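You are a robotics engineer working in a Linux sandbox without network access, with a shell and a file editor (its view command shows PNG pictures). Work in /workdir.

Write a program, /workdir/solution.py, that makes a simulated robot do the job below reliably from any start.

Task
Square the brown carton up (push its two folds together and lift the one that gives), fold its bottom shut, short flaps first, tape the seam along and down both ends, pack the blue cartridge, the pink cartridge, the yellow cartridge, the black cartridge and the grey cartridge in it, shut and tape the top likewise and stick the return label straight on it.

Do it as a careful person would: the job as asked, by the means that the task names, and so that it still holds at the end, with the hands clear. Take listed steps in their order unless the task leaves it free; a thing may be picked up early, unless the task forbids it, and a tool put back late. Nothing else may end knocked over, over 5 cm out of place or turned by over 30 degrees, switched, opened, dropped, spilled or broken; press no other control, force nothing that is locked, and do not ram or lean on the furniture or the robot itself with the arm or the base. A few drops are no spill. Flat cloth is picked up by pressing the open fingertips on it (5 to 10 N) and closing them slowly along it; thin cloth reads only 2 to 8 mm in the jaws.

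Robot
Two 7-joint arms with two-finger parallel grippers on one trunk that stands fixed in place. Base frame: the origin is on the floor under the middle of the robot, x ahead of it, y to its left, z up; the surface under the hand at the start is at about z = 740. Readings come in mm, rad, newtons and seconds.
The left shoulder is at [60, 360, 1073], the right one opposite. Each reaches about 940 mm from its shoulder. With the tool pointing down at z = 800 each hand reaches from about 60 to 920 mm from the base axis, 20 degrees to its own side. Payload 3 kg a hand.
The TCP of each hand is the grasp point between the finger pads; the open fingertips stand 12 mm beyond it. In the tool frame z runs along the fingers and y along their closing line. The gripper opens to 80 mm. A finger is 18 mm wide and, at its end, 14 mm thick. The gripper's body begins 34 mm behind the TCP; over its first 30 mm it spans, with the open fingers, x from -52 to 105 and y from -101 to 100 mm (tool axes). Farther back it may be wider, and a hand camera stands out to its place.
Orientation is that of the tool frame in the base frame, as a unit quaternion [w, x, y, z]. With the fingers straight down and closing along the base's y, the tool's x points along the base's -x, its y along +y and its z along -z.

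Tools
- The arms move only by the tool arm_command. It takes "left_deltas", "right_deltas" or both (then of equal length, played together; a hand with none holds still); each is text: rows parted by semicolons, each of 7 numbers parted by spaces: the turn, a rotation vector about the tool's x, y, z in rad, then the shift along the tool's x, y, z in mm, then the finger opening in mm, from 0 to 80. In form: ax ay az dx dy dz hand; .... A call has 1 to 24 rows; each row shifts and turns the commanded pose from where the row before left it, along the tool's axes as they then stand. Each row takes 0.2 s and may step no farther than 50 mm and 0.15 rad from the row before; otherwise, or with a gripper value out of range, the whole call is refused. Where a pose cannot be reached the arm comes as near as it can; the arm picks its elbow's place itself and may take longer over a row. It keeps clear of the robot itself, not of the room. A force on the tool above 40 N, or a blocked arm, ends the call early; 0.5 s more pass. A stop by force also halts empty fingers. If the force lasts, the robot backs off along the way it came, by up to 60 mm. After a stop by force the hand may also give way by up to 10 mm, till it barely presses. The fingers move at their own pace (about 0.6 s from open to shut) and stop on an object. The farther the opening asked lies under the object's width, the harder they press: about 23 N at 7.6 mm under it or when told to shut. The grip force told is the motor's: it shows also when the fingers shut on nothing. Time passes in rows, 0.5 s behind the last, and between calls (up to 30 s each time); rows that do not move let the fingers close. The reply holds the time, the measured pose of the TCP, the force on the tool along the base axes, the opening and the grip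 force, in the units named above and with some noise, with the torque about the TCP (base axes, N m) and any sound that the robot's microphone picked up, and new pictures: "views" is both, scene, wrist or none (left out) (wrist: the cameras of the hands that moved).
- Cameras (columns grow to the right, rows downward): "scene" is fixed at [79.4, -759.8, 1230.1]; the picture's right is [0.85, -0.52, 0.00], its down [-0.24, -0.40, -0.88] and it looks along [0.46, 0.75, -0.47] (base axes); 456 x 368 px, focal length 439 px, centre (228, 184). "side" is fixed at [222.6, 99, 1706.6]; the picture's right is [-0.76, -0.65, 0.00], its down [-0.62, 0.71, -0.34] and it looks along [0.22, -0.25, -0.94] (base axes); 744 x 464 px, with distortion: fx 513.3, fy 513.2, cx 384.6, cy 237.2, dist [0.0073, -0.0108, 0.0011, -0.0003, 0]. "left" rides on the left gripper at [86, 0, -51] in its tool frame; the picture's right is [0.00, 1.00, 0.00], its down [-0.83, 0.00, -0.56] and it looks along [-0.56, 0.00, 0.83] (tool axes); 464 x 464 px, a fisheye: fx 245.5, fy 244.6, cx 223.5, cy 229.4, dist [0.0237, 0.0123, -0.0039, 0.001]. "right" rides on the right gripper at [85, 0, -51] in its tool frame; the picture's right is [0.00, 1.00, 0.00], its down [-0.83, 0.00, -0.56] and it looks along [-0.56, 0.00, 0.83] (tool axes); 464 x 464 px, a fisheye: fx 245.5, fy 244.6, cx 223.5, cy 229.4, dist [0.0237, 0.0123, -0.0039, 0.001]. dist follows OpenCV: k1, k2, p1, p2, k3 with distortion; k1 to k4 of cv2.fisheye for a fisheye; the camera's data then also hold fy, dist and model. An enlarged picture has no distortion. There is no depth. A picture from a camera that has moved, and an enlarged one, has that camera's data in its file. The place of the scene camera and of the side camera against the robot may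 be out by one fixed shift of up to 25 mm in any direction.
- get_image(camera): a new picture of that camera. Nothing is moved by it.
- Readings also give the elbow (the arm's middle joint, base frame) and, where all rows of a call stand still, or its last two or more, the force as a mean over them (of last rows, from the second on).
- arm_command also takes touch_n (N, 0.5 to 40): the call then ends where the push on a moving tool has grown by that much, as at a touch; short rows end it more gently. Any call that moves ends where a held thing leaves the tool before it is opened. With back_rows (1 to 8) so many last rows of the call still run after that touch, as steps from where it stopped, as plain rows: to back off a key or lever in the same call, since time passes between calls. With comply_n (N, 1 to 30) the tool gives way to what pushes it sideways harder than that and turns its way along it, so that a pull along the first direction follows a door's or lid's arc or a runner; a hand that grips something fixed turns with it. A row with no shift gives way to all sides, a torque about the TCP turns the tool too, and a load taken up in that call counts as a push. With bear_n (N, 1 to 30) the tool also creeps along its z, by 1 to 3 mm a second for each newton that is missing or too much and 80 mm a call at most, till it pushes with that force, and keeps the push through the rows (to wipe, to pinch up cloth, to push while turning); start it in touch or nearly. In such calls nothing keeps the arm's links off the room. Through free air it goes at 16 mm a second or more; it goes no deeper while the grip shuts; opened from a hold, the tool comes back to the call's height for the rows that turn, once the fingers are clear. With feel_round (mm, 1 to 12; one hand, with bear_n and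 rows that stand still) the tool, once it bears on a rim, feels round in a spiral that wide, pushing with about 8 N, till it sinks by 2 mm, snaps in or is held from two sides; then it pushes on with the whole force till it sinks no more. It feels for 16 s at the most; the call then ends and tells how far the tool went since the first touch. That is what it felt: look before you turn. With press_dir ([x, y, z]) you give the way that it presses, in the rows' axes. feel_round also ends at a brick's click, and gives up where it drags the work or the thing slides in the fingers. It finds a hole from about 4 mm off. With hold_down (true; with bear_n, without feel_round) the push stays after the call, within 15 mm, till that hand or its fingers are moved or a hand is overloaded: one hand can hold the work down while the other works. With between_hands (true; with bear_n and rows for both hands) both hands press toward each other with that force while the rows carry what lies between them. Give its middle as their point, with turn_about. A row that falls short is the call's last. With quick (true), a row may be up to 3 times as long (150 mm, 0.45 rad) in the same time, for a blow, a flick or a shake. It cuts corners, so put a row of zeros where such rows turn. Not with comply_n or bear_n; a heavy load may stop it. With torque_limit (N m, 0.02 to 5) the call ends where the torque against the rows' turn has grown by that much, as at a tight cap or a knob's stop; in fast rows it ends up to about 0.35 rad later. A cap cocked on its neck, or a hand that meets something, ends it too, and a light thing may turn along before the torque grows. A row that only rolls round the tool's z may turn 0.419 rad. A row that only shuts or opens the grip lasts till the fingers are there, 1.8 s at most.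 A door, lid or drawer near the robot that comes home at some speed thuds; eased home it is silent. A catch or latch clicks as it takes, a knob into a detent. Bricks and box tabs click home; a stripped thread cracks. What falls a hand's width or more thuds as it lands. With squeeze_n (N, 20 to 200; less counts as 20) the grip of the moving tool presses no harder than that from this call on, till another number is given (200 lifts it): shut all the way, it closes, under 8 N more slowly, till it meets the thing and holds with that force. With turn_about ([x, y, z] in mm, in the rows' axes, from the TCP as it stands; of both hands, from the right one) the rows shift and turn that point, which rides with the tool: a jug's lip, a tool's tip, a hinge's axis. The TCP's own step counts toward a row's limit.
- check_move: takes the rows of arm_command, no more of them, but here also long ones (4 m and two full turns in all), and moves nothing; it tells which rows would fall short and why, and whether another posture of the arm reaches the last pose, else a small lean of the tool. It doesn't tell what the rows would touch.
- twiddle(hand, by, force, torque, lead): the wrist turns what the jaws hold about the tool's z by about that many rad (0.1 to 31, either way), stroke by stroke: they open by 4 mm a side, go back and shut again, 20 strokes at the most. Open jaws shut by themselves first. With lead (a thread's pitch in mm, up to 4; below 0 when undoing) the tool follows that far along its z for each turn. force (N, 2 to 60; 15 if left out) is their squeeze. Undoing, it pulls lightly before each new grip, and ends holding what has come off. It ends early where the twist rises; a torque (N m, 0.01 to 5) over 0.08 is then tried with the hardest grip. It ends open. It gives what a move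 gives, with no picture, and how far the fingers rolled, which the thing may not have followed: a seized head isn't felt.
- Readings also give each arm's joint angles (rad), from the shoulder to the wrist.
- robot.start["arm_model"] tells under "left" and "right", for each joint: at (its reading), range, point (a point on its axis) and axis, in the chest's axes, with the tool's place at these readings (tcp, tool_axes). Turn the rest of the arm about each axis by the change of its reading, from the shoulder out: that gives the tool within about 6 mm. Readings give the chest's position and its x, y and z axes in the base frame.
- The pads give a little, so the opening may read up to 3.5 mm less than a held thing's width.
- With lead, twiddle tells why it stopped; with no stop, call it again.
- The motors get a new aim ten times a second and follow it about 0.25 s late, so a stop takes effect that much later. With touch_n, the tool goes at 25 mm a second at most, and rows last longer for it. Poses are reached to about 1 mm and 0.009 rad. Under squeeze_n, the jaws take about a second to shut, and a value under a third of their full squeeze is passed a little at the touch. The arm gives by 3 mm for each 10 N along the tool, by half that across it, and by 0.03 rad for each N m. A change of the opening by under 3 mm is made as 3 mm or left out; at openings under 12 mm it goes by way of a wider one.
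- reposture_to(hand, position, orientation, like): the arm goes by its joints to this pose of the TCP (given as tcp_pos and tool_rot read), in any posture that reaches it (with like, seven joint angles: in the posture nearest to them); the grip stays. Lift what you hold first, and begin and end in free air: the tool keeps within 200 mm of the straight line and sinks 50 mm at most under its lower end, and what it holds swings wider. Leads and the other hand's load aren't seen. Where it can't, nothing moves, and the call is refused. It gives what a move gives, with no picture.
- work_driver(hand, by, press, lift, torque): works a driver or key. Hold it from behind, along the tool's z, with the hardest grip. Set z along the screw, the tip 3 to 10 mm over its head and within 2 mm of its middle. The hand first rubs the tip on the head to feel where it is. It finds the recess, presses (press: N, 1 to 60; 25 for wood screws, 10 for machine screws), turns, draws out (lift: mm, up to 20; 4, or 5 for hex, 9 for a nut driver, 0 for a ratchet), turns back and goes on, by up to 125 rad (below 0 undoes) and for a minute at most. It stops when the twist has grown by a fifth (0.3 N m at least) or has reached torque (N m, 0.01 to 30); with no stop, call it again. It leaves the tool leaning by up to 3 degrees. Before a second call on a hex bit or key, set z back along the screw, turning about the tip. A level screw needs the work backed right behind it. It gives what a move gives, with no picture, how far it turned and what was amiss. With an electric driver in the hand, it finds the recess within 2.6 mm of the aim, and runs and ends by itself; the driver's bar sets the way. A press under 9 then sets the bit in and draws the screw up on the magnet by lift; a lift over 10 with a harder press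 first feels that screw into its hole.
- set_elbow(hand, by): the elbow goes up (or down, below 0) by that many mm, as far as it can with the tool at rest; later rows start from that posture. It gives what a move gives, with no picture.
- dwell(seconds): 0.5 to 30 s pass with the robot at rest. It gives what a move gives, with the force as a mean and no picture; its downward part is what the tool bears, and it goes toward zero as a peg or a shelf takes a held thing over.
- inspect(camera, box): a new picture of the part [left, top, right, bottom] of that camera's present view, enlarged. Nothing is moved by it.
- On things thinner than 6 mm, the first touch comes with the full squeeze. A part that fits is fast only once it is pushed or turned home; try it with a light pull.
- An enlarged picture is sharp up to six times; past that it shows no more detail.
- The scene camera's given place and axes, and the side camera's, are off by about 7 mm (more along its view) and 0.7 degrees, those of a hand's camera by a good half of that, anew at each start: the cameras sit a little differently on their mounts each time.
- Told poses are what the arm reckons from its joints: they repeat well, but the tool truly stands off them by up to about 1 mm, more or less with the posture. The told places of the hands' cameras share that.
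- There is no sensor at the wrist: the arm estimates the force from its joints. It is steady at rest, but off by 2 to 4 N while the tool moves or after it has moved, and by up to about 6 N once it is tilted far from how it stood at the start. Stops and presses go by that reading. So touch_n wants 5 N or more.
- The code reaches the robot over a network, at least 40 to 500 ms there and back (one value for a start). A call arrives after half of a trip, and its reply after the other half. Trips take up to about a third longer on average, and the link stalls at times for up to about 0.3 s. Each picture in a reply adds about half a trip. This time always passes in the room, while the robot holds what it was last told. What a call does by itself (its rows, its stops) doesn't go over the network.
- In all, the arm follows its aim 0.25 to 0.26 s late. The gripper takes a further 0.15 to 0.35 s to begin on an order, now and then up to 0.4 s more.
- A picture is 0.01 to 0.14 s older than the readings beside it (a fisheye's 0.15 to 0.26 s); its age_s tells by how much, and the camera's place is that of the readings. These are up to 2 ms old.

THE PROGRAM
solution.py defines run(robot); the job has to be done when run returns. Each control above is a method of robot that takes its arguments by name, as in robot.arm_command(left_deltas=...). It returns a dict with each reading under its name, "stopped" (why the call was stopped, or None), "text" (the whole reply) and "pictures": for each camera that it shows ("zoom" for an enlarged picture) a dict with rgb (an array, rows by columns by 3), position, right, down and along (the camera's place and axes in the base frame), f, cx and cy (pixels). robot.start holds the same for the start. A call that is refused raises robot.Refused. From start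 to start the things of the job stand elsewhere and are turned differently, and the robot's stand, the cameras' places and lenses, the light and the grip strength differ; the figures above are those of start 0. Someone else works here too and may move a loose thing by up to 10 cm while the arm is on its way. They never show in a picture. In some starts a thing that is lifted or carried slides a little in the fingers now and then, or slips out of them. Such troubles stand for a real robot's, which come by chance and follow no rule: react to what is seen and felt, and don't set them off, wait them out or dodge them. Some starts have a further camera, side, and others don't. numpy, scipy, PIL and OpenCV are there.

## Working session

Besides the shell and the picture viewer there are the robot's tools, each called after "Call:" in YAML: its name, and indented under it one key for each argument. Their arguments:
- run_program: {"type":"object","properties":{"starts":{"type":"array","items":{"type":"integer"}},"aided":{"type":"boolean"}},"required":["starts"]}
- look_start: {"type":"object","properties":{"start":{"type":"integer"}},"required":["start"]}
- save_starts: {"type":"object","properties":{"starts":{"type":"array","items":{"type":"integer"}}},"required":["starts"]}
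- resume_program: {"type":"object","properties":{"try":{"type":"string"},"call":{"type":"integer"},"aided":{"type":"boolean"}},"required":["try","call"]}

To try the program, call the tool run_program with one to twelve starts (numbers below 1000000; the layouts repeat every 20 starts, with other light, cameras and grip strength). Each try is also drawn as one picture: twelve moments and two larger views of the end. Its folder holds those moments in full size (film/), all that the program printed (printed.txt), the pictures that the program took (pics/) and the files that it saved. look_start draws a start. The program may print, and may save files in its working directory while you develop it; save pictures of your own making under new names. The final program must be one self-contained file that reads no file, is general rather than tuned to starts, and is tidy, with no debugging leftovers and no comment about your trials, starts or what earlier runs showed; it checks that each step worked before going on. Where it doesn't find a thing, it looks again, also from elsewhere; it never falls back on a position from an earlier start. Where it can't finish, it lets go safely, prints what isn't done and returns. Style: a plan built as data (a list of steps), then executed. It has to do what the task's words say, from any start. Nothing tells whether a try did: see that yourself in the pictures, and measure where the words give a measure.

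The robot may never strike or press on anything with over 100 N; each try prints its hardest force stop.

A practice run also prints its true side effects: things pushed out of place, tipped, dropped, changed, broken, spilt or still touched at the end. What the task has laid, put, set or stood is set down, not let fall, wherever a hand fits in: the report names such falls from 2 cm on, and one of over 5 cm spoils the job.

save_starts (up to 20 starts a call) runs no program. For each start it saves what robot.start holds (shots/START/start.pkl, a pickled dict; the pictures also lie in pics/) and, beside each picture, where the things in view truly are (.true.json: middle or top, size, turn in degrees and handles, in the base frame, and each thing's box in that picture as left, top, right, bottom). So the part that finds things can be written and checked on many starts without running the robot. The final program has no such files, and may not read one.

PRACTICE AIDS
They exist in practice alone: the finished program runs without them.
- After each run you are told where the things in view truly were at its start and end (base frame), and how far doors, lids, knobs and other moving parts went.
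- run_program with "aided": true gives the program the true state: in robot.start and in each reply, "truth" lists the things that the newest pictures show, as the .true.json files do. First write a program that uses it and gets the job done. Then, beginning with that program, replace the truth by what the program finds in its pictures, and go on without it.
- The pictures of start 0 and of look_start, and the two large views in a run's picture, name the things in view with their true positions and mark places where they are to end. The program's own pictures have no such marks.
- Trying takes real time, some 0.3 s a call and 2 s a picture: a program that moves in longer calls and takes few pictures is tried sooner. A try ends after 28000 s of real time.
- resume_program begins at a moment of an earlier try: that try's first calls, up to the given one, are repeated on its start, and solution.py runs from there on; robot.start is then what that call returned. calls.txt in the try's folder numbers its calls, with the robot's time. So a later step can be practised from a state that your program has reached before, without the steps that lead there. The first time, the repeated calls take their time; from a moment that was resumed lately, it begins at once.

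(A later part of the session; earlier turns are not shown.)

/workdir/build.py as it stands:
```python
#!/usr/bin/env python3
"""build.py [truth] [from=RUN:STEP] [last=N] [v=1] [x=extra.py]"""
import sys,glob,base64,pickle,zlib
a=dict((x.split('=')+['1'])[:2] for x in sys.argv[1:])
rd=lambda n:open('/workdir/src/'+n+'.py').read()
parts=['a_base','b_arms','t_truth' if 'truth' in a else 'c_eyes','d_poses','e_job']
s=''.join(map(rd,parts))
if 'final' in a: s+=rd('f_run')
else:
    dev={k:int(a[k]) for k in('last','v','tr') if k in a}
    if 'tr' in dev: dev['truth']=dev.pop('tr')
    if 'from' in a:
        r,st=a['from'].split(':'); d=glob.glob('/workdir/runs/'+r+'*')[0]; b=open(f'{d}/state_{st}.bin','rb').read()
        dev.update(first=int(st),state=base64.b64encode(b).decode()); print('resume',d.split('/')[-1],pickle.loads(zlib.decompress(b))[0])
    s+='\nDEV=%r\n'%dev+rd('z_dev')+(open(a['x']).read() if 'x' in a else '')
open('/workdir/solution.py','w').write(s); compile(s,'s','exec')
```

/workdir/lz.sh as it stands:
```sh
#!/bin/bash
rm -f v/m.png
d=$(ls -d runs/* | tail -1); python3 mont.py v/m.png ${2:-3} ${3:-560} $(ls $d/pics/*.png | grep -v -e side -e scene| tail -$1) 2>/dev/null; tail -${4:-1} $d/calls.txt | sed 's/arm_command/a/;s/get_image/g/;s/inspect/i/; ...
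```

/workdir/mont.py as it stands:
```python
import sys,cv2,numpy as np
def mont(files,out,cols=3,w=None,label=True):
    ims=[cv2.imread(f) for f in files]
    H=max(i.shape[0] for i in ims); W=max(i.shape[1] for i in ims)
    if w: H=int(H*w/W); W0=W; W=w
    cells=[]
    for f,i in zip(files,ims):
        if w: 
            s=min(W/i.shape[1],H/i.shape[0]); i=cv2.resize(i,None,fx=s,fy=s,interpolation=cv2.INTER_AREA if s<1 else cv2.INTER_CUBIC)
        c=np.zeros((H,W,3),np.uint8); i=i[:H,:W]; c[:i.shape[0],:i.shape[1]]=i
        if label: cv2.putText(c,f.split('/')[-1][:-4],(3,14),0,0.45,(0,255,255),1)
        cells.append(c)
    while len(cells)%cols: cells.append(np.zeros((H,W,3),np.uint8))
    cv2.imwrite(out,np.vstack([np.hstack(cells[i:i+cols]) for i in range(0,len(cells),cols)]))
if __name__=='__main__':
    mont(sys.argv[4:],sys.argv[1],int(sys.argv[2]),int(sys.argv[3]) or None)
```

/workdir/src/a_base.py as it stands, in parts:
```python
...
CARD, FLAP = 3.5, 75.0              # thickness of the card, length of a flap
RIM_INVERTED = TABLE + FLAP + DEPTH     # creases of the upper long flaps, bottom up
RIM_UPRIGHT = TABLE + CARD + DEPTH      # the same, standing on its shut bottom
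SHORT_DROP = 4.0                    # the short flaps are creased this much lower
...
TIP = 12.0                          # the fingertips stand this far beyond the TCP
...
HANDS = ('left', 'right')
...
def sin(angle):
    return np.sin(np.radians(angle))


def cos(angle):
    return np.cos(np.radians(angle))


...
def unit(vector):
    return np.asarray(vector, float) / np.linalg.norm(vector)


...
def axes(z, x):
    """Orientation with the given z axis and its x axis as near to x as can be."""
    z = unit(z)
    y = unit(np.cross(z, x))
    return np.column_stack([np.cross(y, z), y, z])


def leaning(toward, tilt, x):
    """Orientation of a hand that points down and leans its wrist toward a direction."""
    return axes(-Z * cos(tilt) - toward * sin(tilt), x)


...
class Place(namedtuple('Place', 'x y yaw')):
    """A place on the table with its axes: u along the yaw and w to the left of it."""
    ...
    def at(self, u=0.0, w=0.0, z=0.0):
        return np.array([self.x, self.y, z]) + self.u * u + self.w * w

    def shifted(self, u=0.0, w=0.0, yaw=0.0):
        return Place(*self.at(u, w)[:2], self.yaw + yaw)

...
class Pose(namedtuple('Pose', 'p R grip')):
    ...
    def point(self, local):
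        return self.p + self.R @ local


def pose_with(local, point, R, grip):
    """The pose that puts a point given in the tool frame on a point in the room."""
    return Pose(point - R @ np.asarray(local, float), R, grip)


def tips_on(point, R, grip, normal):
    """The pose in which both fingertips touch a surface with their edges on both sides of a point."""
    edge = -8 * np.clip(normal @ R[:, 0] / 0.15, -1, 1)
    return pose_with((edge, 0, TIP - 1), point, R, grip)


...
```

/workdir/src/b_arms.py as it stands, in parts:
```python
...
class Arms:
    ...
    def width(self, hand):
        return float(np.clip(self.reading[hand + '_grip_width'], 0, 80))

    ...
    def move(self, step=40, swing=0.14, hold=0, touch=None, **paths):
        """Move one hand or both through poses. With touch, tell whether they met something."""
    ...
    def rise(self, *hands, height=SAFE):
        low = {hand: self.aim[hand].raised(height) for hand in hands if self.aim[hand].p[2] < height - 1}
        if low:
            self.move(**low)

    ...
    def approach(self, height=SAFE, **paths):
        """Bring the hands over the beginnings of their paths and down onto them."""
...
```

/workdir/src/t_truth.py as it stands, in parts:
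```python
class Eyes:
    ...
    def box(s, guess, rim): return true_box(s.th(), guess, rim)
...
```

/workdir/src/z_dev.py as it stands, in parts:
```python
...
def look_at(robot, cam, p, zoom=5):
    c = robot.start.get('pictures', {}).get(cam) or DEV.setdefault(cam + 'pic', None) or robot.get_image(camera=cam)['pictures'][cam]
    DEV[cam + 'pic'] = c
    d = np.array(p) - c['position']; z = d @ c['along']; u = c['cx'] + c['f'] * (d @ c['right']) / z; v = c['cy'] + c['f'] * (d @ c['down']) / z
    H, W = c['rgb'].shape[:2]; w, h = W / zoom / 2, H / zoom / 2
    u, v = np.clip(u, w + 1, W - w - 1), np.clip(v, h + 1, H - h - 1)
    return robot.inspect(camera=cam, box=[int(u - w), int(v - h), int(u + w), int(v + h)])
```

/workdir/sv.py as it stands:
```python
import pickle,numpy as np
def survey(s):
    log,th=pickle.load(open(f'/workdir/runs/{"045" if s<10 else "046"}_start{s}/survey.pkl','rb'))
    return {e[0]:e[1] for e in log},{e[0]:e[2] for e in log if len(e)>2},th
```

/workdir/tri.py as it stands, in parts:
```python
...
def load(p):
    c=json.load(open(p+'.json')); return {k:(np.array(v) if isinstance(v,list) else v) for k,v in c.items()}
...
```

Call:
resume_program:
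  try: "067_start0"
  call: 359
  aided: true

```text
start 0: the program ran to its end; ended at 812 s after 29 calls; force stops 0; side effects: return label is still touched; blue cartridge was let fall 2 cm into its place; picture: runs/070_start0/film.png
truly, at the start (base frame, mm): brown carton middle [444.0, -182.0, 742.0], turned -102.0 degrees; blue cartridge middle [345.0, 84.0, 764.0], turned -92.0 degrees; brown carton inside top [400.0, -173.0, 818.0], turned -102.0 degrees; pink cartridge middle [400.0, 80.0, 764.0], turned -97.0 degrees; yellow cartridge middle [456.0, 77.0, 764.0], turned -93.0 degrees; black cartridge middle [512.0, 73.0, 764.0], turned -91.0 degrees; grey cartridge middle [568.0, 69.0, 764.0], turned -96.0 degrees; return label middle [496.0, 255.0, 815.0], turned -115.0 degrees; label feeder middle [526.0, 241.0, 777.0], turned -115.0 degrees; brown carton left top flap middle [534.0, -165.0, 748.0], turned to 0.0 degrees (shut 90.0, open 0.0); brown carton front top flap middle [531.0, -200.0, 742.0], turned to 0.0 degrees (shut 90.0, open 0.0); brown carton left wall middle [451.0, -148.0, 748.0], turned to 2.0 degrees (shut 90.0, open 0.0); brown carton back top flap middle [501.0, -347.0, 751.0], turned to 0.0 degrees (shut 90.0, open 0.0); brown carton back wall middle [414.0, -329.0, 751.0], turned to 178.0 degrees (shut 90.0, open 0.0); brown carton right top flap middle [490.0, -381.0, 744.0], turned to -0.0 degrees (shut 90.0, open 0.0); brown carton left bottom flap middle [368.0, -131.0, 748.0], turned to 0.0 degrees (shut 90.0, open 0.0)
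truly, at the end (base frame, mm): brown carton middle [544.0, -234.0, 792.0], turned -105.0 degrees; return label middle [425.0, -210.0, 912.0], turned 165.0 degrees; brown carton back top flap middle [431.0, -210.0, 843.0], turned to 89.8 degrees (shut 90.0, open 0.0); brown carton left top flap middle [490.0, -147.0, 839.0], turned to 89.7 degrees (shut 90.0, open 0.0); brown carton front top flap middle [508.0, -224.0, 843.0], turned to 89.8 degrees (shut 90.0, open 0.0); brown carton right top flap middle [449.0, -288.0, 839.0], turned to 89.7 degrees (shut 90.0, open 0.0); brown carton back wall middle [394.0, -201.0, 793.0], turned to 92.5 degrees (shut 90.0, open 0.0); brown carton left wall middle [498.0, -109.0, 792.0], turned to 87.5 degrees (shut 90.0, open 0.0); brown carton right wall middle [440.0, -325.0, 792.0], turned to 87.5 degrees (shut 90.0, open 0.0); cartridge tray middle [456.0, 77.0, 747.0], turned -94.0 degrees; carton leaflet middle [828.0, -72.0, 873.0], turned -74.0 degrees; green tape gun middle [510.0, -519.0, 769.0], turned -10.0 degrees
truly, parts that move: brown carton left top flap turns from 90 (shut) to 0 (open) degrees: 0 at the start, 0 to 89.7 on the way, 89.7 at the end; brown carton front top flap turns from 90 (shut) to 0 (open) degrees: 0 at the start, 0 to 89.8 on the way, 89.8 at the end; brown carton left wall turns from 90 (shut) to 0 (open) degrees: 2 at the start, 2 to 87.5 on the way, 87.5 at the end; brown carton back top flap turns from 90 (shut) to 0 (open) degrees: 0 at the start, 0 to 89.9 on the way, 89.8 at the end; brown carton back wall turns from 90 (shut) to 0 (open) degrees: 178 at the start, 92.5 to 178 on the way, 92.5 at the end; brown carton right top flap turns from 90 (shut) to 0 (open) degrees: -0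 at the start, -0 to 89.7 on the way, 89.7 at the end; brown carton left bottom flap turns from 90 (shut) to 0 (open) degrees: 0 at the start, 0 to 0 on the way, 0 at the end; brown carton right wall turns from 90 (shut) to 0 (open) degrees: 87.5 at the start, 87.5 to 87.5 on the way, 87.5 at the end
#25 turn the carton back @359
   366 l [ 412 -148  826] F[-7  7  0] g59.8 r [ 539 -275  828] F[ 7 -5 -3] g59.8 
   367 l [ 383 -192  826] F[-9  4 -1] g60.1 r [ 556 -239  829] F[10 -4 -1] g59.8 
   T [544.0, -234.0, 792.0] -105.0 90 bbf=90 btf=90 ftf=90 ltf=90 lw=88 rtf=90
   377 l [454 274 831] F[-2  2 10] g7.9 
[([497.0, 254.0, 821.0], -115.0, 0, [815.0, 827.0]), ([526.0, 241.0, 777.0], -115.0, 0, [740.0, 815.0])] 7.9
[([502.0, 251.0, 878.0], -115.0, 65, [833.0, 923.0]), ([526.0, 241.0, 777.0], -115.0, 0, [740.0, 815.0])] 0.3
[([425.0, -210.0, 912.0], 165.0, 53, [873.0, 950.0])] 0.3
```

```bash
cd /workdir; ./lz.sh 6 3 420
```

```text
388 g;
```

View /workdir/v/m.png

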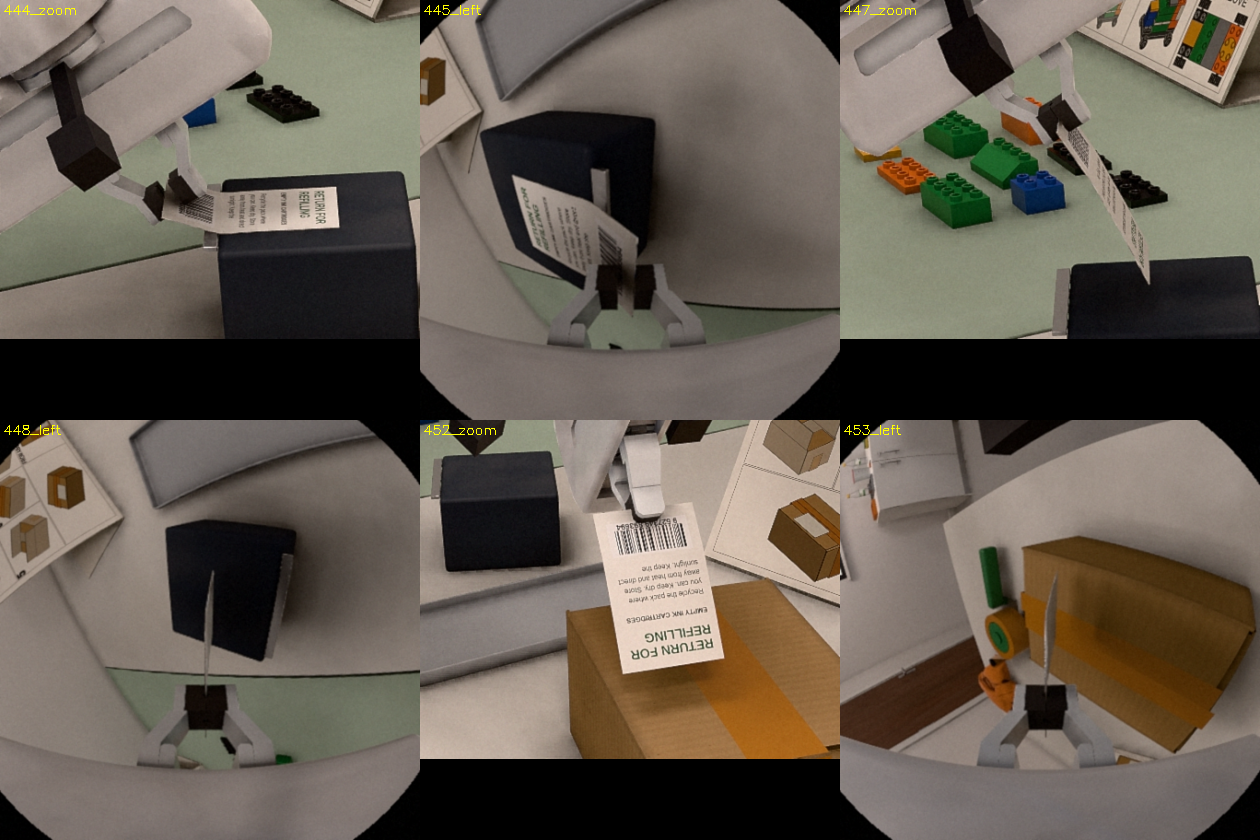

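```bash
cd /workdir; cat > x1.py <<'E'
def extra(job, robot):
    arms=job.arms; box=job.carton; top=job.rim+CARD
    arms.reading=robot.dwell(seconds=0.5)
    def see(p,z=5):
        r=look_at(robot,'scene',p,z); r=robot.get_image(camera='left'); print([(round((t['centre']-box.at())@box.u),round((t['centre']-box.at())@box.w),t['yaw'],t['tilt'],t['foot_top_z']) for t in r['truth'] if 'return label' in t['name']],arms.width('left'))
    spot=box.shifted(w=-44)
    def lay(back,lift,pitch=45,grip=0): return pose_with((0,0,TIP),spot.at(-back,0,top+lift),leaning(-spot.u,90-pitch,-spot.w),grip)
    arms.aim['left']=lay(20,95)
    arc=[lay(np.sqrt(92**2-h*h)-50,h) for h in (72,62,50,40,30,20,12)]
    arms.move(left=arc[:4],step=5,hold=2); see(spot.at(z=860),4)
    arms.move(left=arc[4:],step=5,hold=2); see(spot.at(z=860),4)
    def dab(u,lift,grip=30): return tips_on(spot.at(u,0,top+lift),leaning(spot.u,25,spot.u),grip,Z)
    arms.approach(right=[dab(30,20),dab(30,0)],height=1000)
    arms.move(right=dab(30,-3),step=4,hold=2)
    arms.move(left=lay(42,14,45,8),step=2,hold=5); see(spot.at(z=860),4)
    arms.move(left=[lay(60,14,45,8),lay(80,40,45,8)],step=3,hold=2); see(spot.at(z=860),4)
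    arms.rise('left')
    arms.move(right=dab(30,40)); see(spot.at(z=860),4)
E
./build.py truth v=1 from=070:26 x=x1.py
```

```text
resume 070_start0 371
```

Call:
resume_program:
  try: "070_start0"
  call: 386
  aided: true

```text
start 0: the program ran to its end; ended at 840 s after 21 calls; force stops 0; side effects: blue cartridge was let fall 2 cm into its place; picture: runs/071_start0/film.png
truly, at the start (base frame, mm): brown carton middle [444.0, -182.0, 742.0], turned -102.0 degrees; blue cartridge middle [345.0, 84.0, 764.0], turned -92.0 degrees; brown carton inside top [400.0, -173.0, 818.0], turned -102.0 degrees; pink cartridge middle [400.0, 80.0, 764.0], turned -97.0 degrees; yellow cartridge middle [456.0, 77.0, 764.0], turned -93.0 degrees; black cartridge middle [512.0, 73.0, 764.0], turned -91.0 degrees; grey cartridge middle [568.0, 69.0, 764.0], turned -96.0 degrees; return label middle [496.0, 255.0, 815.0], turned -115.0 degrees; label feeder middle [526.0, 241.0, 777.0], turned -115.0 degrees; brown carton left top flap middle [534.0, -165.0, 748.0], turned to 0.0 degrees (shut 90.0, open 0.0); brown carton front top flap middle [531.0, -200.0, 742.0], turned to 0.0 degrees (shut 90.0, open 0.0); brown carton left wall middle [451.0, -148.0, 748.0], turned to 2.0 degrees (shut 90.0, open 0.0); brown carton back top flap middle [501.0, -347.0, 751.0], turned to 0.0 degrees (shut 90.0, open 0.0); brown carton back wall middle [414.0, -329.0, 751.0], turned to 178.0 degrees (shut 90.0, open 0.0); brown carton right top flap middle [490.0, -381.0, 744.0], turned to -0.0 degrees (shut 90.0, open 0.0); brown carton left bottom flap middle [368.0, -131.0, 748.0], turned to 0.0 degrees (shut 90.0, open 0.0)
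truly, at the end (base frame, mm): brown carton middle [545.0, -234.0, 793.0], turned -105.0 degrees; return label middle [428.0, -198.0, 846.0], turned 165.0 degrees; brown carton back top flap middle [432.0, -210.0, 843.0], turned to 89.8 degrees (shut 90.0, open 0.0); brown carton right top flap middle [449.0, -288.0, 839.0], turned to 89.7 degrees (shut 90.0, open 0.0); brown carton front top flap middle [508.0, -224.0, 843.0], turned to 89.8 degrees (shut 90.0, open 0.0); brown carton back wall middle [395.0, -200.0, 792.0], turned to 92.5 degrees (shut 90.0, open 0.0); brown carton left top flap middle [491.0, -146.0, 839.0], turned to 89.7 degrees (shut 90.0, open 0.0); brown carton right wall middle [441.0, -325.0, 792.0], turned to 87.5 degrees (shut 90.0, open 0.0); brown carton left wall middle [499.0, -109.0, 792.0], turned to 87.5 degrees (shut 90.0, open 0.0); green tape gun middle [510.0, -519.0, 769.0], turned -10.0 degrees; cartridge tray middle [456.0, 77.0, 747.0], turned -94.0 degrees; carton leaflet middle [828.0, -72.0, 873.0], turned -74.0 degrees
truly, parts that move: brown carton left top flap turns from 90 (shut) to 0 (open) degrees: 0 at the start, 0 to 89.7 on the way, 89.7 at the end; brown carton front top flap turns from 90 (shut) to 0 (open) degrees: 0 at the start, 0 to 89.8 on the way, 89.8 at the end; brown carton left wall turns from 90 (shut) to 0 (open) degrees: 2 at the start, 2 to 87.5 on the way, 87.5 at the end; brown carton back top flap turns from 90 (shut) to 0 (open) degrees: 0 at the start, 0 to 89.9 on the way, 89.8 at the end; brown carton back wall turns from 90 (shut) to 0 (open) degrees: 178 at the start, 92.5 to 178 on the way, 92.5 at the end; brown carton right top flap turns from 90 (shut) to 0 (open) degrees: -0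 at the start, -0 to 89.7 on the way, 89.7 at the end; brown carton left bottom flap turns from 90 (shut) to 0 (open) degrees: 0 at the start, 0 to 0 on the way, 0 at the end; brown carton right wall turns from 90 (shut) to 0 (open) degrees: 87.5 at the start, 87.5 to 87.5 on the way, 87.5 at the end
[(5, -44, 165.0, 30, [845.0, 896.0])] 0.3
[(0, -45, 165.0, 0, [845.0, 869.0])] 0.3
[(-2, -45, 165.0, 0, [845.0, 866.0])] 8.7
[(-6, -45, 165.0, 0, [845.0, 847.0])] 8.7
[(-6, -45, 165.0, 0, [845.0, 847.0])] 8.7
```

```bash
cd /workdir; d=$(ls -d runs/* | tail -1); python3 mont.py v/m.png 3 420 $(ls $d/pics/*zoom.png) $(ls $d/pics/*left.png | sed -n 2,5p)
```

```text
(no output)
```

View /workdir/v/m.png

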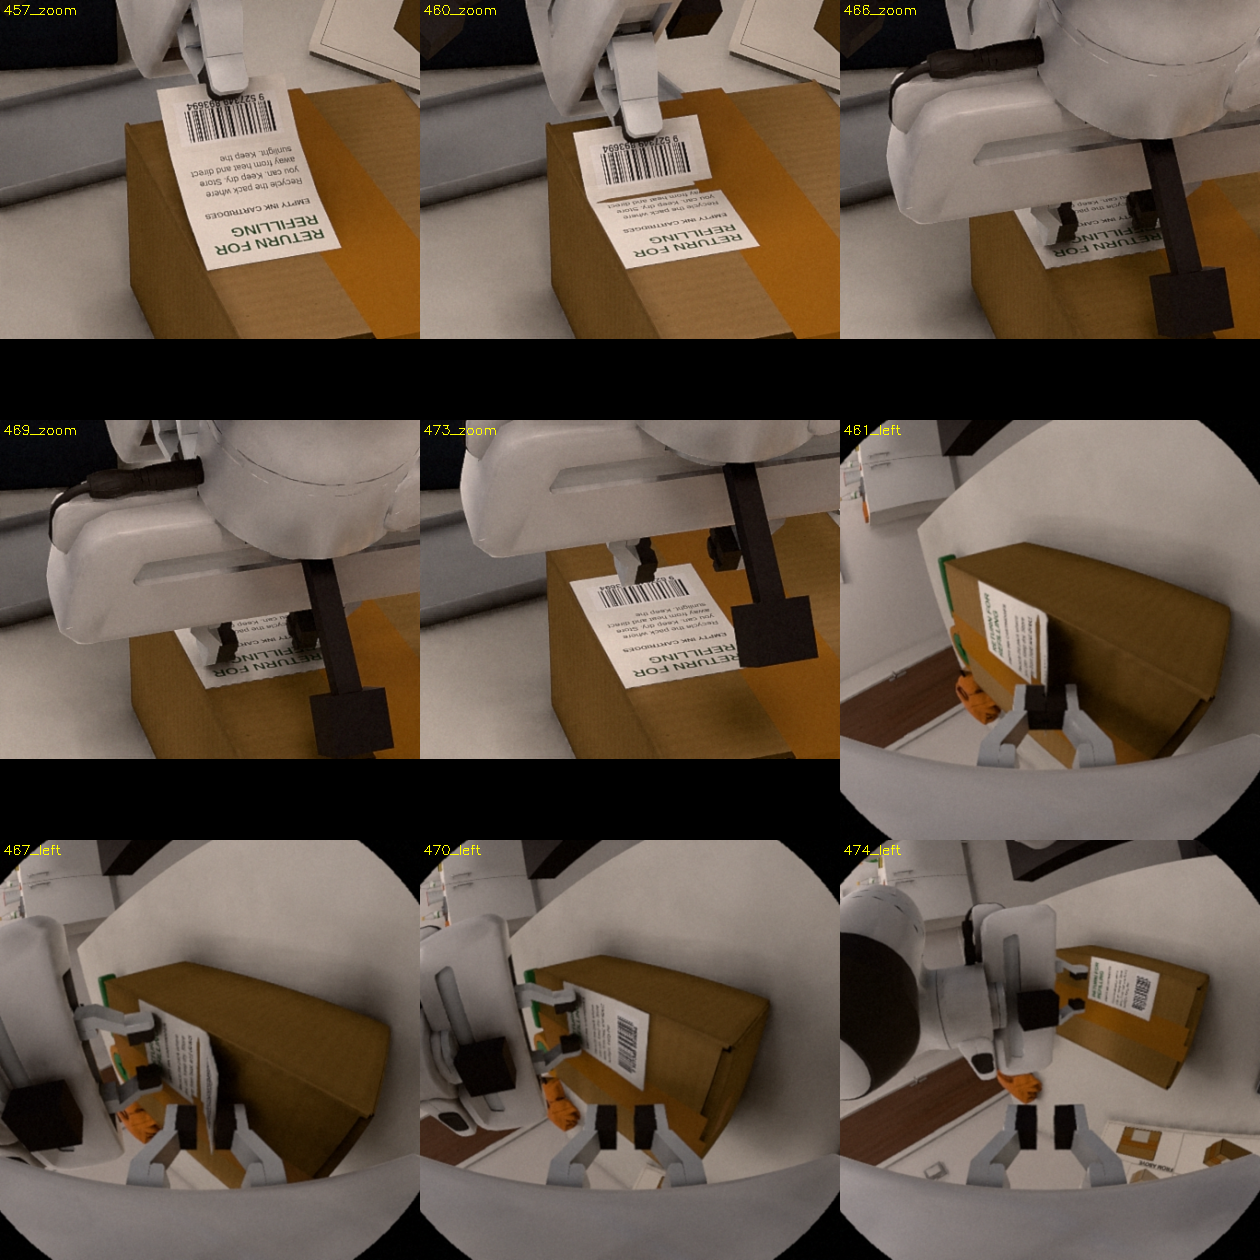

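```bash
cd /workdir
sed -i 's/^RIM_UPRIGHT = TABLE + CARD + DEPTH  /RIM_UPRIGHT = TABLE + CARD + DEPTH - 2  /' src/a_base.py; cp x1.py old/label_lay.py
python3 - <<'E'
from sv import survey
import cv2,numpy as np
rows=[]
for s in (3,12):
    P,poses,th=survey(s)
    print({k:list(v) for k,v in P.items()})
    for h in('left','right'):
        rows.append(np.hstack([cv2.resize(P[v][h]['rgb'][...,::-1],(320,320),interpolation=cv2.INTER_AREA) for v in('v0','v1','v2','v3')]))
cv2.imwrite('v/m.png',np.vstack(rows))
print(poses['v0'],poses['v2']); print({k:v for k,v in P['v0']['left'].items() if k!='rgb'})
E
```

```text
{'start': ['scene', 'right', 'left', 'side'], 's': ['scene', 'right', 'left', 'side'], 'v0': ['right', 'left'], 'v1': ['right', 'left'], 'v2': ['right', 'left'], 'v3': ['right', 'left'], 'g0': ['right'], 'g1': ['zoom'], 'l': ['left']}
{'start': ['scene', 'right', 'left', 'side'], 's': ['scene', 'right', 'left', 'side'], 'v0': ['right', 'left'], 'v1': ['right', 'left'], 'v2': ['right', 'left'], 'v3': ['right', 'left'], 'g0': ['right'], 'g1': ['zoom'], 'g2': ['right', 'left'], 'l': ['left']}
{'left': (array([ 400.2,  100.1, 1181.2]), array([[-0.99612576, -0.00191012, -0.08791936],
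       [-0.00208613,  0.999996  ,  0.00191012],
       [ 0.08791536,  0.00208613, -0.99612576]])), 'right': (array([ 400.7, -300.3, 1181.9]), array([[-9.96301460e-01, -1.72025116e-04, -8.59265453e-02],
       [ 1.72025116e-04,  9.99991999e-01, -3.99658350e-03],
       [ 8.59265453e-02, -3.99658350e-03, -9.96293459e-01]]))} {'left': (array([ 625.4,  100. , 1132.4]), array([[-8.48909667e-01, -1.92194352e-03, -5.28534468e-01],
       [-1.92194352e-03,  9.99998002e-01, -5.49412129e-04],
       [ 5.28534468e-01,  5.49412129e-04, -8.48911665e-01]])), 'right': (array([ 625.5, -299.9, 1131.4]), array([[-0.84759443,  0.00384515, -0.53063066],
       [ 0.00384515,  0.999992  ,  0.00110433],
       [ 0.53063066, -0.00110433, -0.84760243]]))}
{'position': array([ 319.1,   99.9, 1240.2]), 'right': array([-0.0016,  1.    ,  0.0016]), 'down': array([8.729e-01, 6.000e-04, 4.879e-01]), 'along': array([ 0.4879,  0.0022, -0.8729]), 'f': 245.5, 'cx': 223.5, 'cy': 229.4, 'fy': 244.6, 'dist': array([ 0.0237,  0.0123, -0.0039,  0.001 ]), 'model': 'fisheye', 'age_s': 0.223}
```

View /workdir/v/m.png

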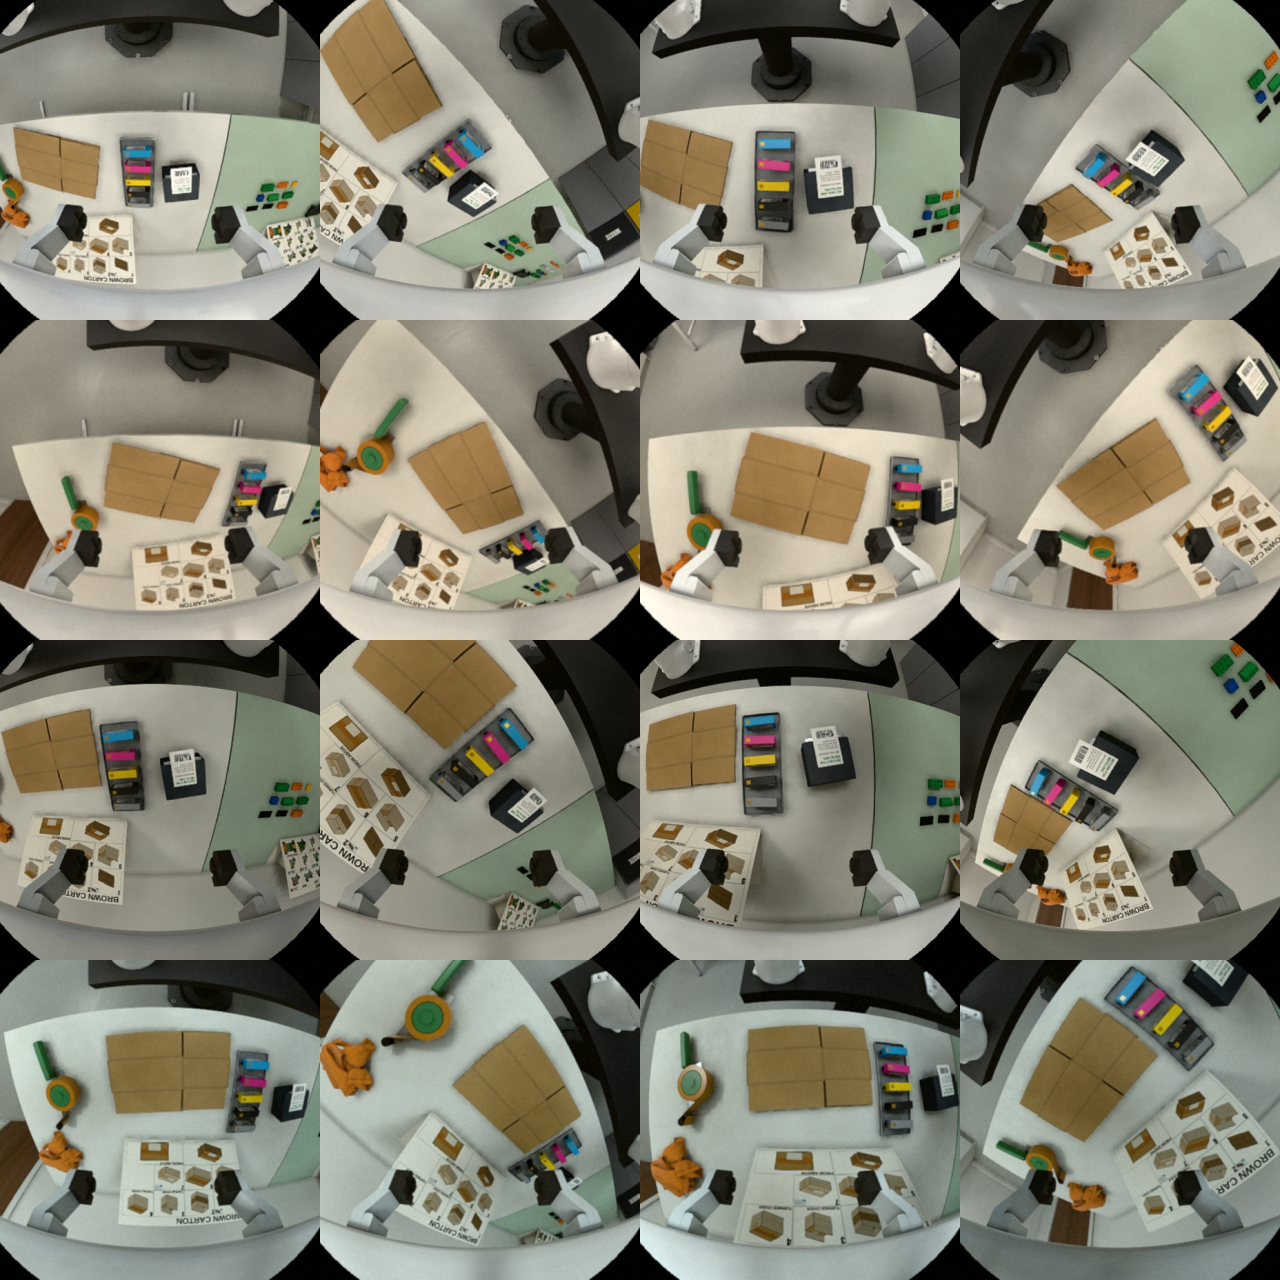

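```bash
cd /workdir; f=$(grep -ln "survey.pkl" old/*.py | tail -1); cat $f | head -50
cat > src/c_eyes.py <<'E'
# ------------------------------------------------------------------ pictures

class View:
    """A picture of a hand's fisheye camera, with the camera's mounting error and colour cast taken out."""

    def __init__(self, picture, mount=np.zeros(6), white=np.ones(3)):
        self.picture = picture
        self.rgb = picture['rgb'].astype(np.float32) / np.float32(white)
        self.focal = np.array([picture['f'], picture.get('fy', picture['f'])])
        self.centre = np.array([picture['cx'], picture['cy']])
        self.told = np.column_stack([picture['right'], picture['down'], picture['along']])
        self.remount(mount)

    def remount(self, mount):
        self.p = self.picture['position'] + self.told @ mount[:3]
        self.R = self.told @ Rotation.from_rotvec(np.radians(mount[3:])).as_matrix()

    def bent(self, angle):
        return angle * np.polyval([*self.picture['dist'][::-1], 1], angle ** 2)

    def pixels(self, points):
        local = (points - self.p) @ self.R
        radius = np.linalg.norm(local[..., :2], axis=-1, keepdims=True) + 1e-9
        return self.centre + self.focal * local[..., :2] / radius * self.bent(np.arctan2(radius, local[..., 2:]))

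    def directions(self, pixels):
        """Lines of sight in the camera's own axes."""
        offset = (pixels - self.centre) / self.focal
        radius = np.linalg.norm(offset, axis=1, keepdims=True) + 1e-9
        angles = np.linspace(0, 1.5, 300)
        angle = np.interp(radius, self.bent(angles), angles)
        return np.c_[offset / radius * np.sin(angle), np.cos(angle)]

    def clear(self, pixels):
        """Which pixels show the room, not the rim of the lens or the open fingers."""
        across, down = np.moveaxis((pixels - self.centre) / self.focal, -1, 0)
        inside = (pixels > 1).all(-1) & (pixels < np.array(self.rgb.shape[1::-1]) - 2).all(-1)
        return inside & (np.hypot(across, down) < 1.04) & (down < np.where(np.abs(across) < 0.25, 0.55, 0.24))

    def sample(self, points):
        pixels = self.pixels(points).astype(np.float32)
        return cv2.remap(self.rgb, pixels, None, cv2.INTER_LINEAR), self.clear(pixels)

    def features(self):
        grey = cv2.resize(cv2.cvtColor(self.picture['rgb'], cv2.COLOR_RGB2GRAY), None, fx=2, fy=2,
                          interpolation=cv2.INTER_CUBIC)
        points, descriptors = cv2.SIFT_create(1500, contrastThreshold=0.02).detectAndCompute(grey, None)
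        pixels = np.array([point.pt for point in points]) / 2 - 0.375
        keep = self.clear(pixels)
        return self.directions(pixels[keep]), descriptors[keep]


def find_mounts(pictures):
    """How each hand's camera really sits: lines of sight to the same spot have to meet."""
    views = [(HANDS.index(hand), View(picture)) for hand in HANDS for picture in pictures[hand]]
    features = [view.features() for _, view in views]
    pairs = []
    for i, j in itertools.combinations(range(len(views)), 2):
        matches = cv2.BFMatcher().knnMatch(features[i][1], features[j][1], k=2)
        a, b = np.array([(m.queryIdx, m.trainIdx) for m, n in matches if m.distance < 0.75 * n.distance]
                        + [(0, 0)]).T
        pairs.append((views[i][1], views[j][1], features[i][0][a], features[j][0][b]))

    def misses(mounts):
        for hand, view in views:
            view.remount(mounts[6 * hand:6 * hand + 6])
        errors = []
        for first, second, a, b in pairs:
            base, a, b = unit(second.p - first.p), a @ first.R.T, b @ second.R.T
            errors.append(np.cross(a, b) @ base / np.sqrt(2.01 - (a @ base) ** 2 - (b @ base) ** 2))
        return np.degrees(np.concatenate(errors))

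    spread, mounts = np.tile([3, 3, 3, 0.3, 0.3, 0.3], 2), np.zeros(12)
    for noise in (0.5, 0.2, 0.1, 0.06):
        good = np.abs(misses(mounts)) < 4 * noise
        mounts = least_squares(lambda m: np.r_[misses(m)[good] / noise, m / spread], mounts,
                               x_scale=spread, loss='soft_l1').x
    DBG.append((good.sum(), len(good), misses(mounts)[good].std()))
    return dict(zip(HANDS, mounts.reshape(2, 6)))

E
cat > ve.py <<'E'
import time,pickle,os,sys
DBG=[]
exec(''.join(open('/workdir/src/%s.py'%n).read() for n in('a_base','b_arms','c_eyes','d_poses')))
from sv import survey
np.set_printoptions(precision=2,suppress=True,linewidth=200)
E
cat > o3.py <<'E'
from ve import *
M={}
for s in range(20):
    P,poses,th=survey(s); t=time.time()
    m=find_mounts({h:[P[v][h] for v in('v0','v1','v2','v3')] for h in HANDS}); M[s]=m
    print(s,m['left'],m['right'],DBG[-1][:2],round(DBG[-1][2],3),round(time.time()-t,1))
pickle.dump(M,open('mounts.pkl','wb'))
E
python3 o3.py
```

```text
import pickle
def run(robot):
    b=Bot(robot); b.verbose=False; log=[('start',robot.start['pictures'])]; th={}
    def note(name,r):
        log.append((name,r['pictures'],{h:b.pose(h) for h in HANDS}))
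        for t in r.get('truth',[]): th[t['name']]=t
    note('s',robot.start)
    T={'right':np.array([600,-300,740.]),'left':np.array([600,100,740.])}
    for k,(yaw,back,up) in enumerate(((0,280,500),(50,280,450),(0,20,480),(-50,280,450))):
        w={h:[cam_pose(T[h]-back*hz(yaw)+up*Z,T[h],-hz(yaw+90)*-1)+(80,)] for h in HANDS}
        note('v%d'%k,b.path(w,views='wrist',hold=1,step=50,rs=.15))
    b.path({h:[(T[h]+[-150,0,400],DOWN,80)] for h in HANDS},step=50,rs=.15)
    b.by('right',[0,-200,0]); note('g0',robot.get_image(camera='right')); note('g1',zoom(robot,'right',2.2,cy=170))
    g=th.get('green tape gun'); l=th.get('return label'); c=th.get('yellow cartridge')
    if g:
        a=hz(g['yaw']); P=np.array(g['centre'])-30*a-17*np.cross(Z,a); P[2]=930
        P2=np.array(c['centre']); P2[2]=930
        note('g2',b.path({'right':[(P,frame(-Z,x=-a),80)],'left':[(P2-[60,0,0],DOWN,80)]},views='wrist',hold=1))
    P=np.array(l['centre']); a=hz(l['yaw']+90); P=P-60*a; P[2]=930
    note('l',b.go('left',P,frame(-Z,x=-a),views='wrist',hold=1))
    pickle.dump((log,th),open('survey.pkl','wb'))
    print({n:(t['centre'],t['yaw']) for n,t in th.items() if n in('green tape gun','carton leaflet')})
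0 [ -1.17   3.06 -13.    -0.23   0.05   0.27] [  0.91   1.36 -13.39  -0.02  -0.09   0.06] (np.int64(967), 2081) 0.093 2.0
1 [-2.79  4.33 -5.75 -0.03  0.98 -0.35] [-0.78  3.56  0.69 -0.13  0.03 -0.38] (np.int64(970), 1788) 0.102 1.8
2 [ 4.79 -4.15  5.11 -0.79 -0.27  0.2 ] [-2.23 -0.07  0.16 -0.53  0.39 -0.12] (np.int64(769), 1755) 0.096 1.7
3 [ 4.33  2.38  6.27 -0.52 -0.24  0.16] [-3.96  1.84  5.45  0.53  0.05  0.4 ] (np.int64(555), 1331) 0.096 1.8
4 [-0.11  2.67 11.83 -0.11  0.05  0.03] [ 2.98 -1.76 -2.13 -0.19  0.25  0.03] (np.int64(520), 1362) 0.091 1.9
5 [-4.16 -0.08  4.09 -0.16  0.23 -0.27] [-2.76  3.25  5.06 -0.18  0.38 -0.06] (np.int64(489), 1119) 0.104 1.9
6 [-2.88  0.66  1.38 -0.11  0.16 -0.19] [ 1.68  7.23 -5.37  0.4   0.08  0.18] (np.int64(703), 1716) 0.091 2.0
7 [ 0.59  0.33 -3.67  0.08  0.4  -0.25] [-3.8   1.57  0.69  0.25 -0.14  0.14] (np.int64(576), 1793) 0.106 1.8
8 [ 3.24  4.41 -5.01 -0.17  0.07 -0.37] [ 6.54  0.79 -4.87 -0.33  0.34 -0.43] (np.int64(1007), 2240) 0.098 1.9
9 [-2.43 -2.85  2.34 -0.32 -0.19  0.21] [-0.01 -3.25  3.87  0.16  0.12 -0.06] (np.int64(472), 976) 0.095 1.7
10 [ 1.01 -1.4  -1.75  0.37  0.21 -0.64] [-3.81  0.55 -1.12 -0.43  0.49 -0.15] (np.int64(942), 1998) 0.086 2.0
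11 [ 1.94  0.88  2.14 -0.16  0.63  0.28] [-2.13  2.5  -6.6  -0.42  0.29 -0.43] (np.int64(810), 1680) 0.102 1.9
12 [ 3.12 -2.17  0.41 -1.03  0.25  0.27] [-0.61 -2.19 -1.49 -0.15 -0.16 -0.01] (np.int64(955), 2110) 0.089 2.0
13 [ 1.65  2.66  3.07 -0.45 -0.05 -0.05] [ 1.88  4.01 -1.49 -0.48  0.11  0.28] (np.int64(942), 1856) 0.094 1.8
14 [-3.34  4.56 -2.97  0.02 -0.06 -0.01] [-0.78  3.62 -2.37 -0.05 -0.44 -0.31] (np.int64(796), 1736) 0.093 1.9
15 [ 0.54 -5.4   4.98  0.04  0.34 -0.05] [ -2.63  -2.95 -11.39  -0.04  -0.11  -0.18] (np.int64(986), 1847) 0.095 1.8
16 [-1.    4.86  0.63 -0.05  0.12  0.17] [ 0.31  3.67 -3.2   0.14  0.09  0.11] (np.int64(408), 912) 0.093 1.7
17 [ 0.94  1.49  3.56  0.54 -0.04  0.25] [ 0.08  0.3   2.77 -0.08 -0.37  0.42] (np.int64(582), 1403) 0.094 1.9
18 [-0.05  1.08 -3.38 -0.18 -0.26  0.03] [ 2.93  2.46  6.27 -0.05  0.34 -0.16] (np.int64(645), 2271) 0.097 1.8
19 [-1.47  0.34  0.75 -0.45  0.05  0.28] [-4.54  4.5   1.76  0.12  0.17 -0.01] (np.int64(802), 2177) 0.09 1.8
```

```bash
cd /workdir; cat > o4.py <<'E'
from ve import *
M=pickle.load(open('mounts.pkl','rb'))
def bev(v,c,z,half,mm):
    g=np.arange(-half,half+.1,mm); pts=np.stack(np.broadcast_arrays(c[0]-g[:,None],c[1]-g[None,:],z),-1)
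    return v.sample(pts)
ims=[]
for s in range(20):
    P,poses,th=survey(s); out=[]
    for h in HANDS:
        v=View(P['v2'][h],M[s][h])
        c=th['brown carton']; F=Place(*c['centre'][:2],c['yaw']).shifted(75)
        rgb,ok=bev(v,[620,-300 if h=='right' else 100],740,180,4)
        px=rgb[ok]; b=px.sum(1); sat=(px.max(1)-px.min(1))/b
        sel=px[(b>np.percentile(b,60))&(sat<0.12)]; white=np.median(sel,0)
        def col(p):
            r,k=v.sample(np.array([[p+[i,j,0] for i in(-3,0,3)] for j in(-3,0,3)])); q=r.mean((0,1))/white; return '%3d%4d%4d'%tuple(q*100) if k.all() else '     -     '
        if h=='right':
            g=th.get('green tape gun'); G=Place(*g['centre'][:2],g['yaw']).shifted(-84.7,-17) if g else F
            out+=['%3d %3d %3d'%tuple(white),col(F.at(40,20,750)),col(G.at(0,0,784)),col(G.at(120,24,795))]
        else:
            out+=[col(np.array(th[c+' cartridge']['centre'])+[0,10,20.]) for c in('blue','pink','yellow','black','grey')]
            f=th['label feeder']; out+=[col(Place(*f['centre'][:2],f['yaw']).at(0,40,815)),col(np.array(th['black cartridge']['centre'])+[-28,0,-20.])]
    print('%2d'%s,'|'.join(out))
E
python3 o4.py
python3 - <<'E'
from sv import survey
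import cv2,numpy as np
r=[]
for s in (0,5,12):
    P,poses,th=survey(s)
    r.append(np.hstack([cv2.resize(p['rgb'][:390,:,::-1],None,fx=.9,fy=.9,interpolation=cv2.INTER_AREA) for p in(P['g2']['right'],P['g2']['left'],P['l']['left'])]))
cv2.imwrite('v/m.png',np.vstack(r))
E
```

```text
 0  22  73 105|102  35  71|113  98  31| 37  36  37| 69  72  76| 12  13  16| 42  41  43|168 157 146| 73  57  32| 54  69  58| 34  55  39
 1  29  88 122|122  45  84|129 110  31| 33  32  33| 79  80  85| 30  32  36| 49  50  52|174 168 159| 75  59  36| 53  72  59| 50  67  55
 2  33  86 119|120  47  84|126 108  39| 35  35  37| 75  78  82| 21  23  28| 53  54  57|194 191 186| 81  65  45| 62  78  70| 35  60  45
 3  36  79 107|101  35  68|101  85  12| 16  15  14| 49  50  51| 20  22  25| 38  36  26|210 199 177| 76  61  39| 78  62  41| 75  60  39
 4  40  89 123|123  52  87|130 110  29| 21  22  22| 68  69  73| 11  16  21| 45  46  48|145 140 132| 79  62  38| 50  70  57| 23  53  34
 5  28  86 122|121  41  82|130 110  25| 27  25  27| 76  78  82| 30  32  37| 45  46  48|197 191 182| 75  58  34| 67  82  71| 40  69  49
 6  35  90 123|124  49  87|133 113  31| 27  29  31| 77  79  82| 16  21  26| 57  58  61|188 189 187| 79  63  41| 67  84  75| 36  62  46
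 7  34  91 126|127  47  88|135 114  26| 24  23  26| 76  77  80| 15  19  24| 52  53  55|167 166 159| 81  64  42| 61  77  67| 38  61  46
 8  31  89 125|123  42  85|133 113  22| 24  22  24| 75  77  81| 26  28  34| 49  50  52|160 151 144| 71  54  30| 51  67  56| 51  67  56
 9  39  94 130|129  52  92|135 115  35| 30  29  32| 77  79  84| 21  23  28| 50  51  55|170 163 158| 82  65  41| 48  68  56| 26  55  36
10  26  78 109|111  40  77|120 103  36| 39  39  41| 78  80  83| 23  26  30| 50  51  53|193 195 192| 72  57  38| 52  65  58| 39  58  47
11  24  84 118|117  39  80|129 109  28| 28  30  32| 77  79  84| 25  29  34| 45  47  50|183 171 158| 74  58  36| 53  72  62| 40  63  49
12  27  88 124|123  43  85|133 112  27| 31  30  29| 78  80  84| 18  20  22| 47  48  49|170 181 171| 72  57  33| 57  75  62| 53  70  57
13  22  73 104|101  35  71|112  96  33| 35  36  40| 68  71  75| 12  17  24| 29  30  32|158 164 168| 75  60  40| 42  62  50| 57  73  63
14  40  93 127|127  50  89|133 113  29| 27  27  28| 73  75  79| 16  19  24| 42  44  45|197 188 177| 81  65  42| 54  73  61| 38  62  46
15  25  83 118|118  40  81|128 108  28| 34  33  35| 77  79  84| 26  30  34| 47  48  50|191 188 179| 72  57  36| 52  69  58| 45  65  52
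16  35  80 108|105  36  71|107  90  12| 14  14  15| 49  50  52| 16  19  24| 37  37  36|202 196 188| 66  52  32| 69  54  35| 65  52  32
17  33  92 130|128  44  88|138 116  19| 17  18  18| 69  71  74| 12  18  21| 41  42  43|155 150 138| 78  61  35| 60  78  67| 36  62  44
18  30  80 111|115  46  81|125 107  34| 32  32  34| 77  80  84| 12  15  20| 35  36  38|186 184 175| 76  61  39| 53  69  60| 43  63  51
19  30  81 112|114  48  81|124 107  45| 45  44  46| 75  76  80| 15  17  21| 52  52  53|172 176 178| 76  60  39| 47  64  57| 33  54  43
```

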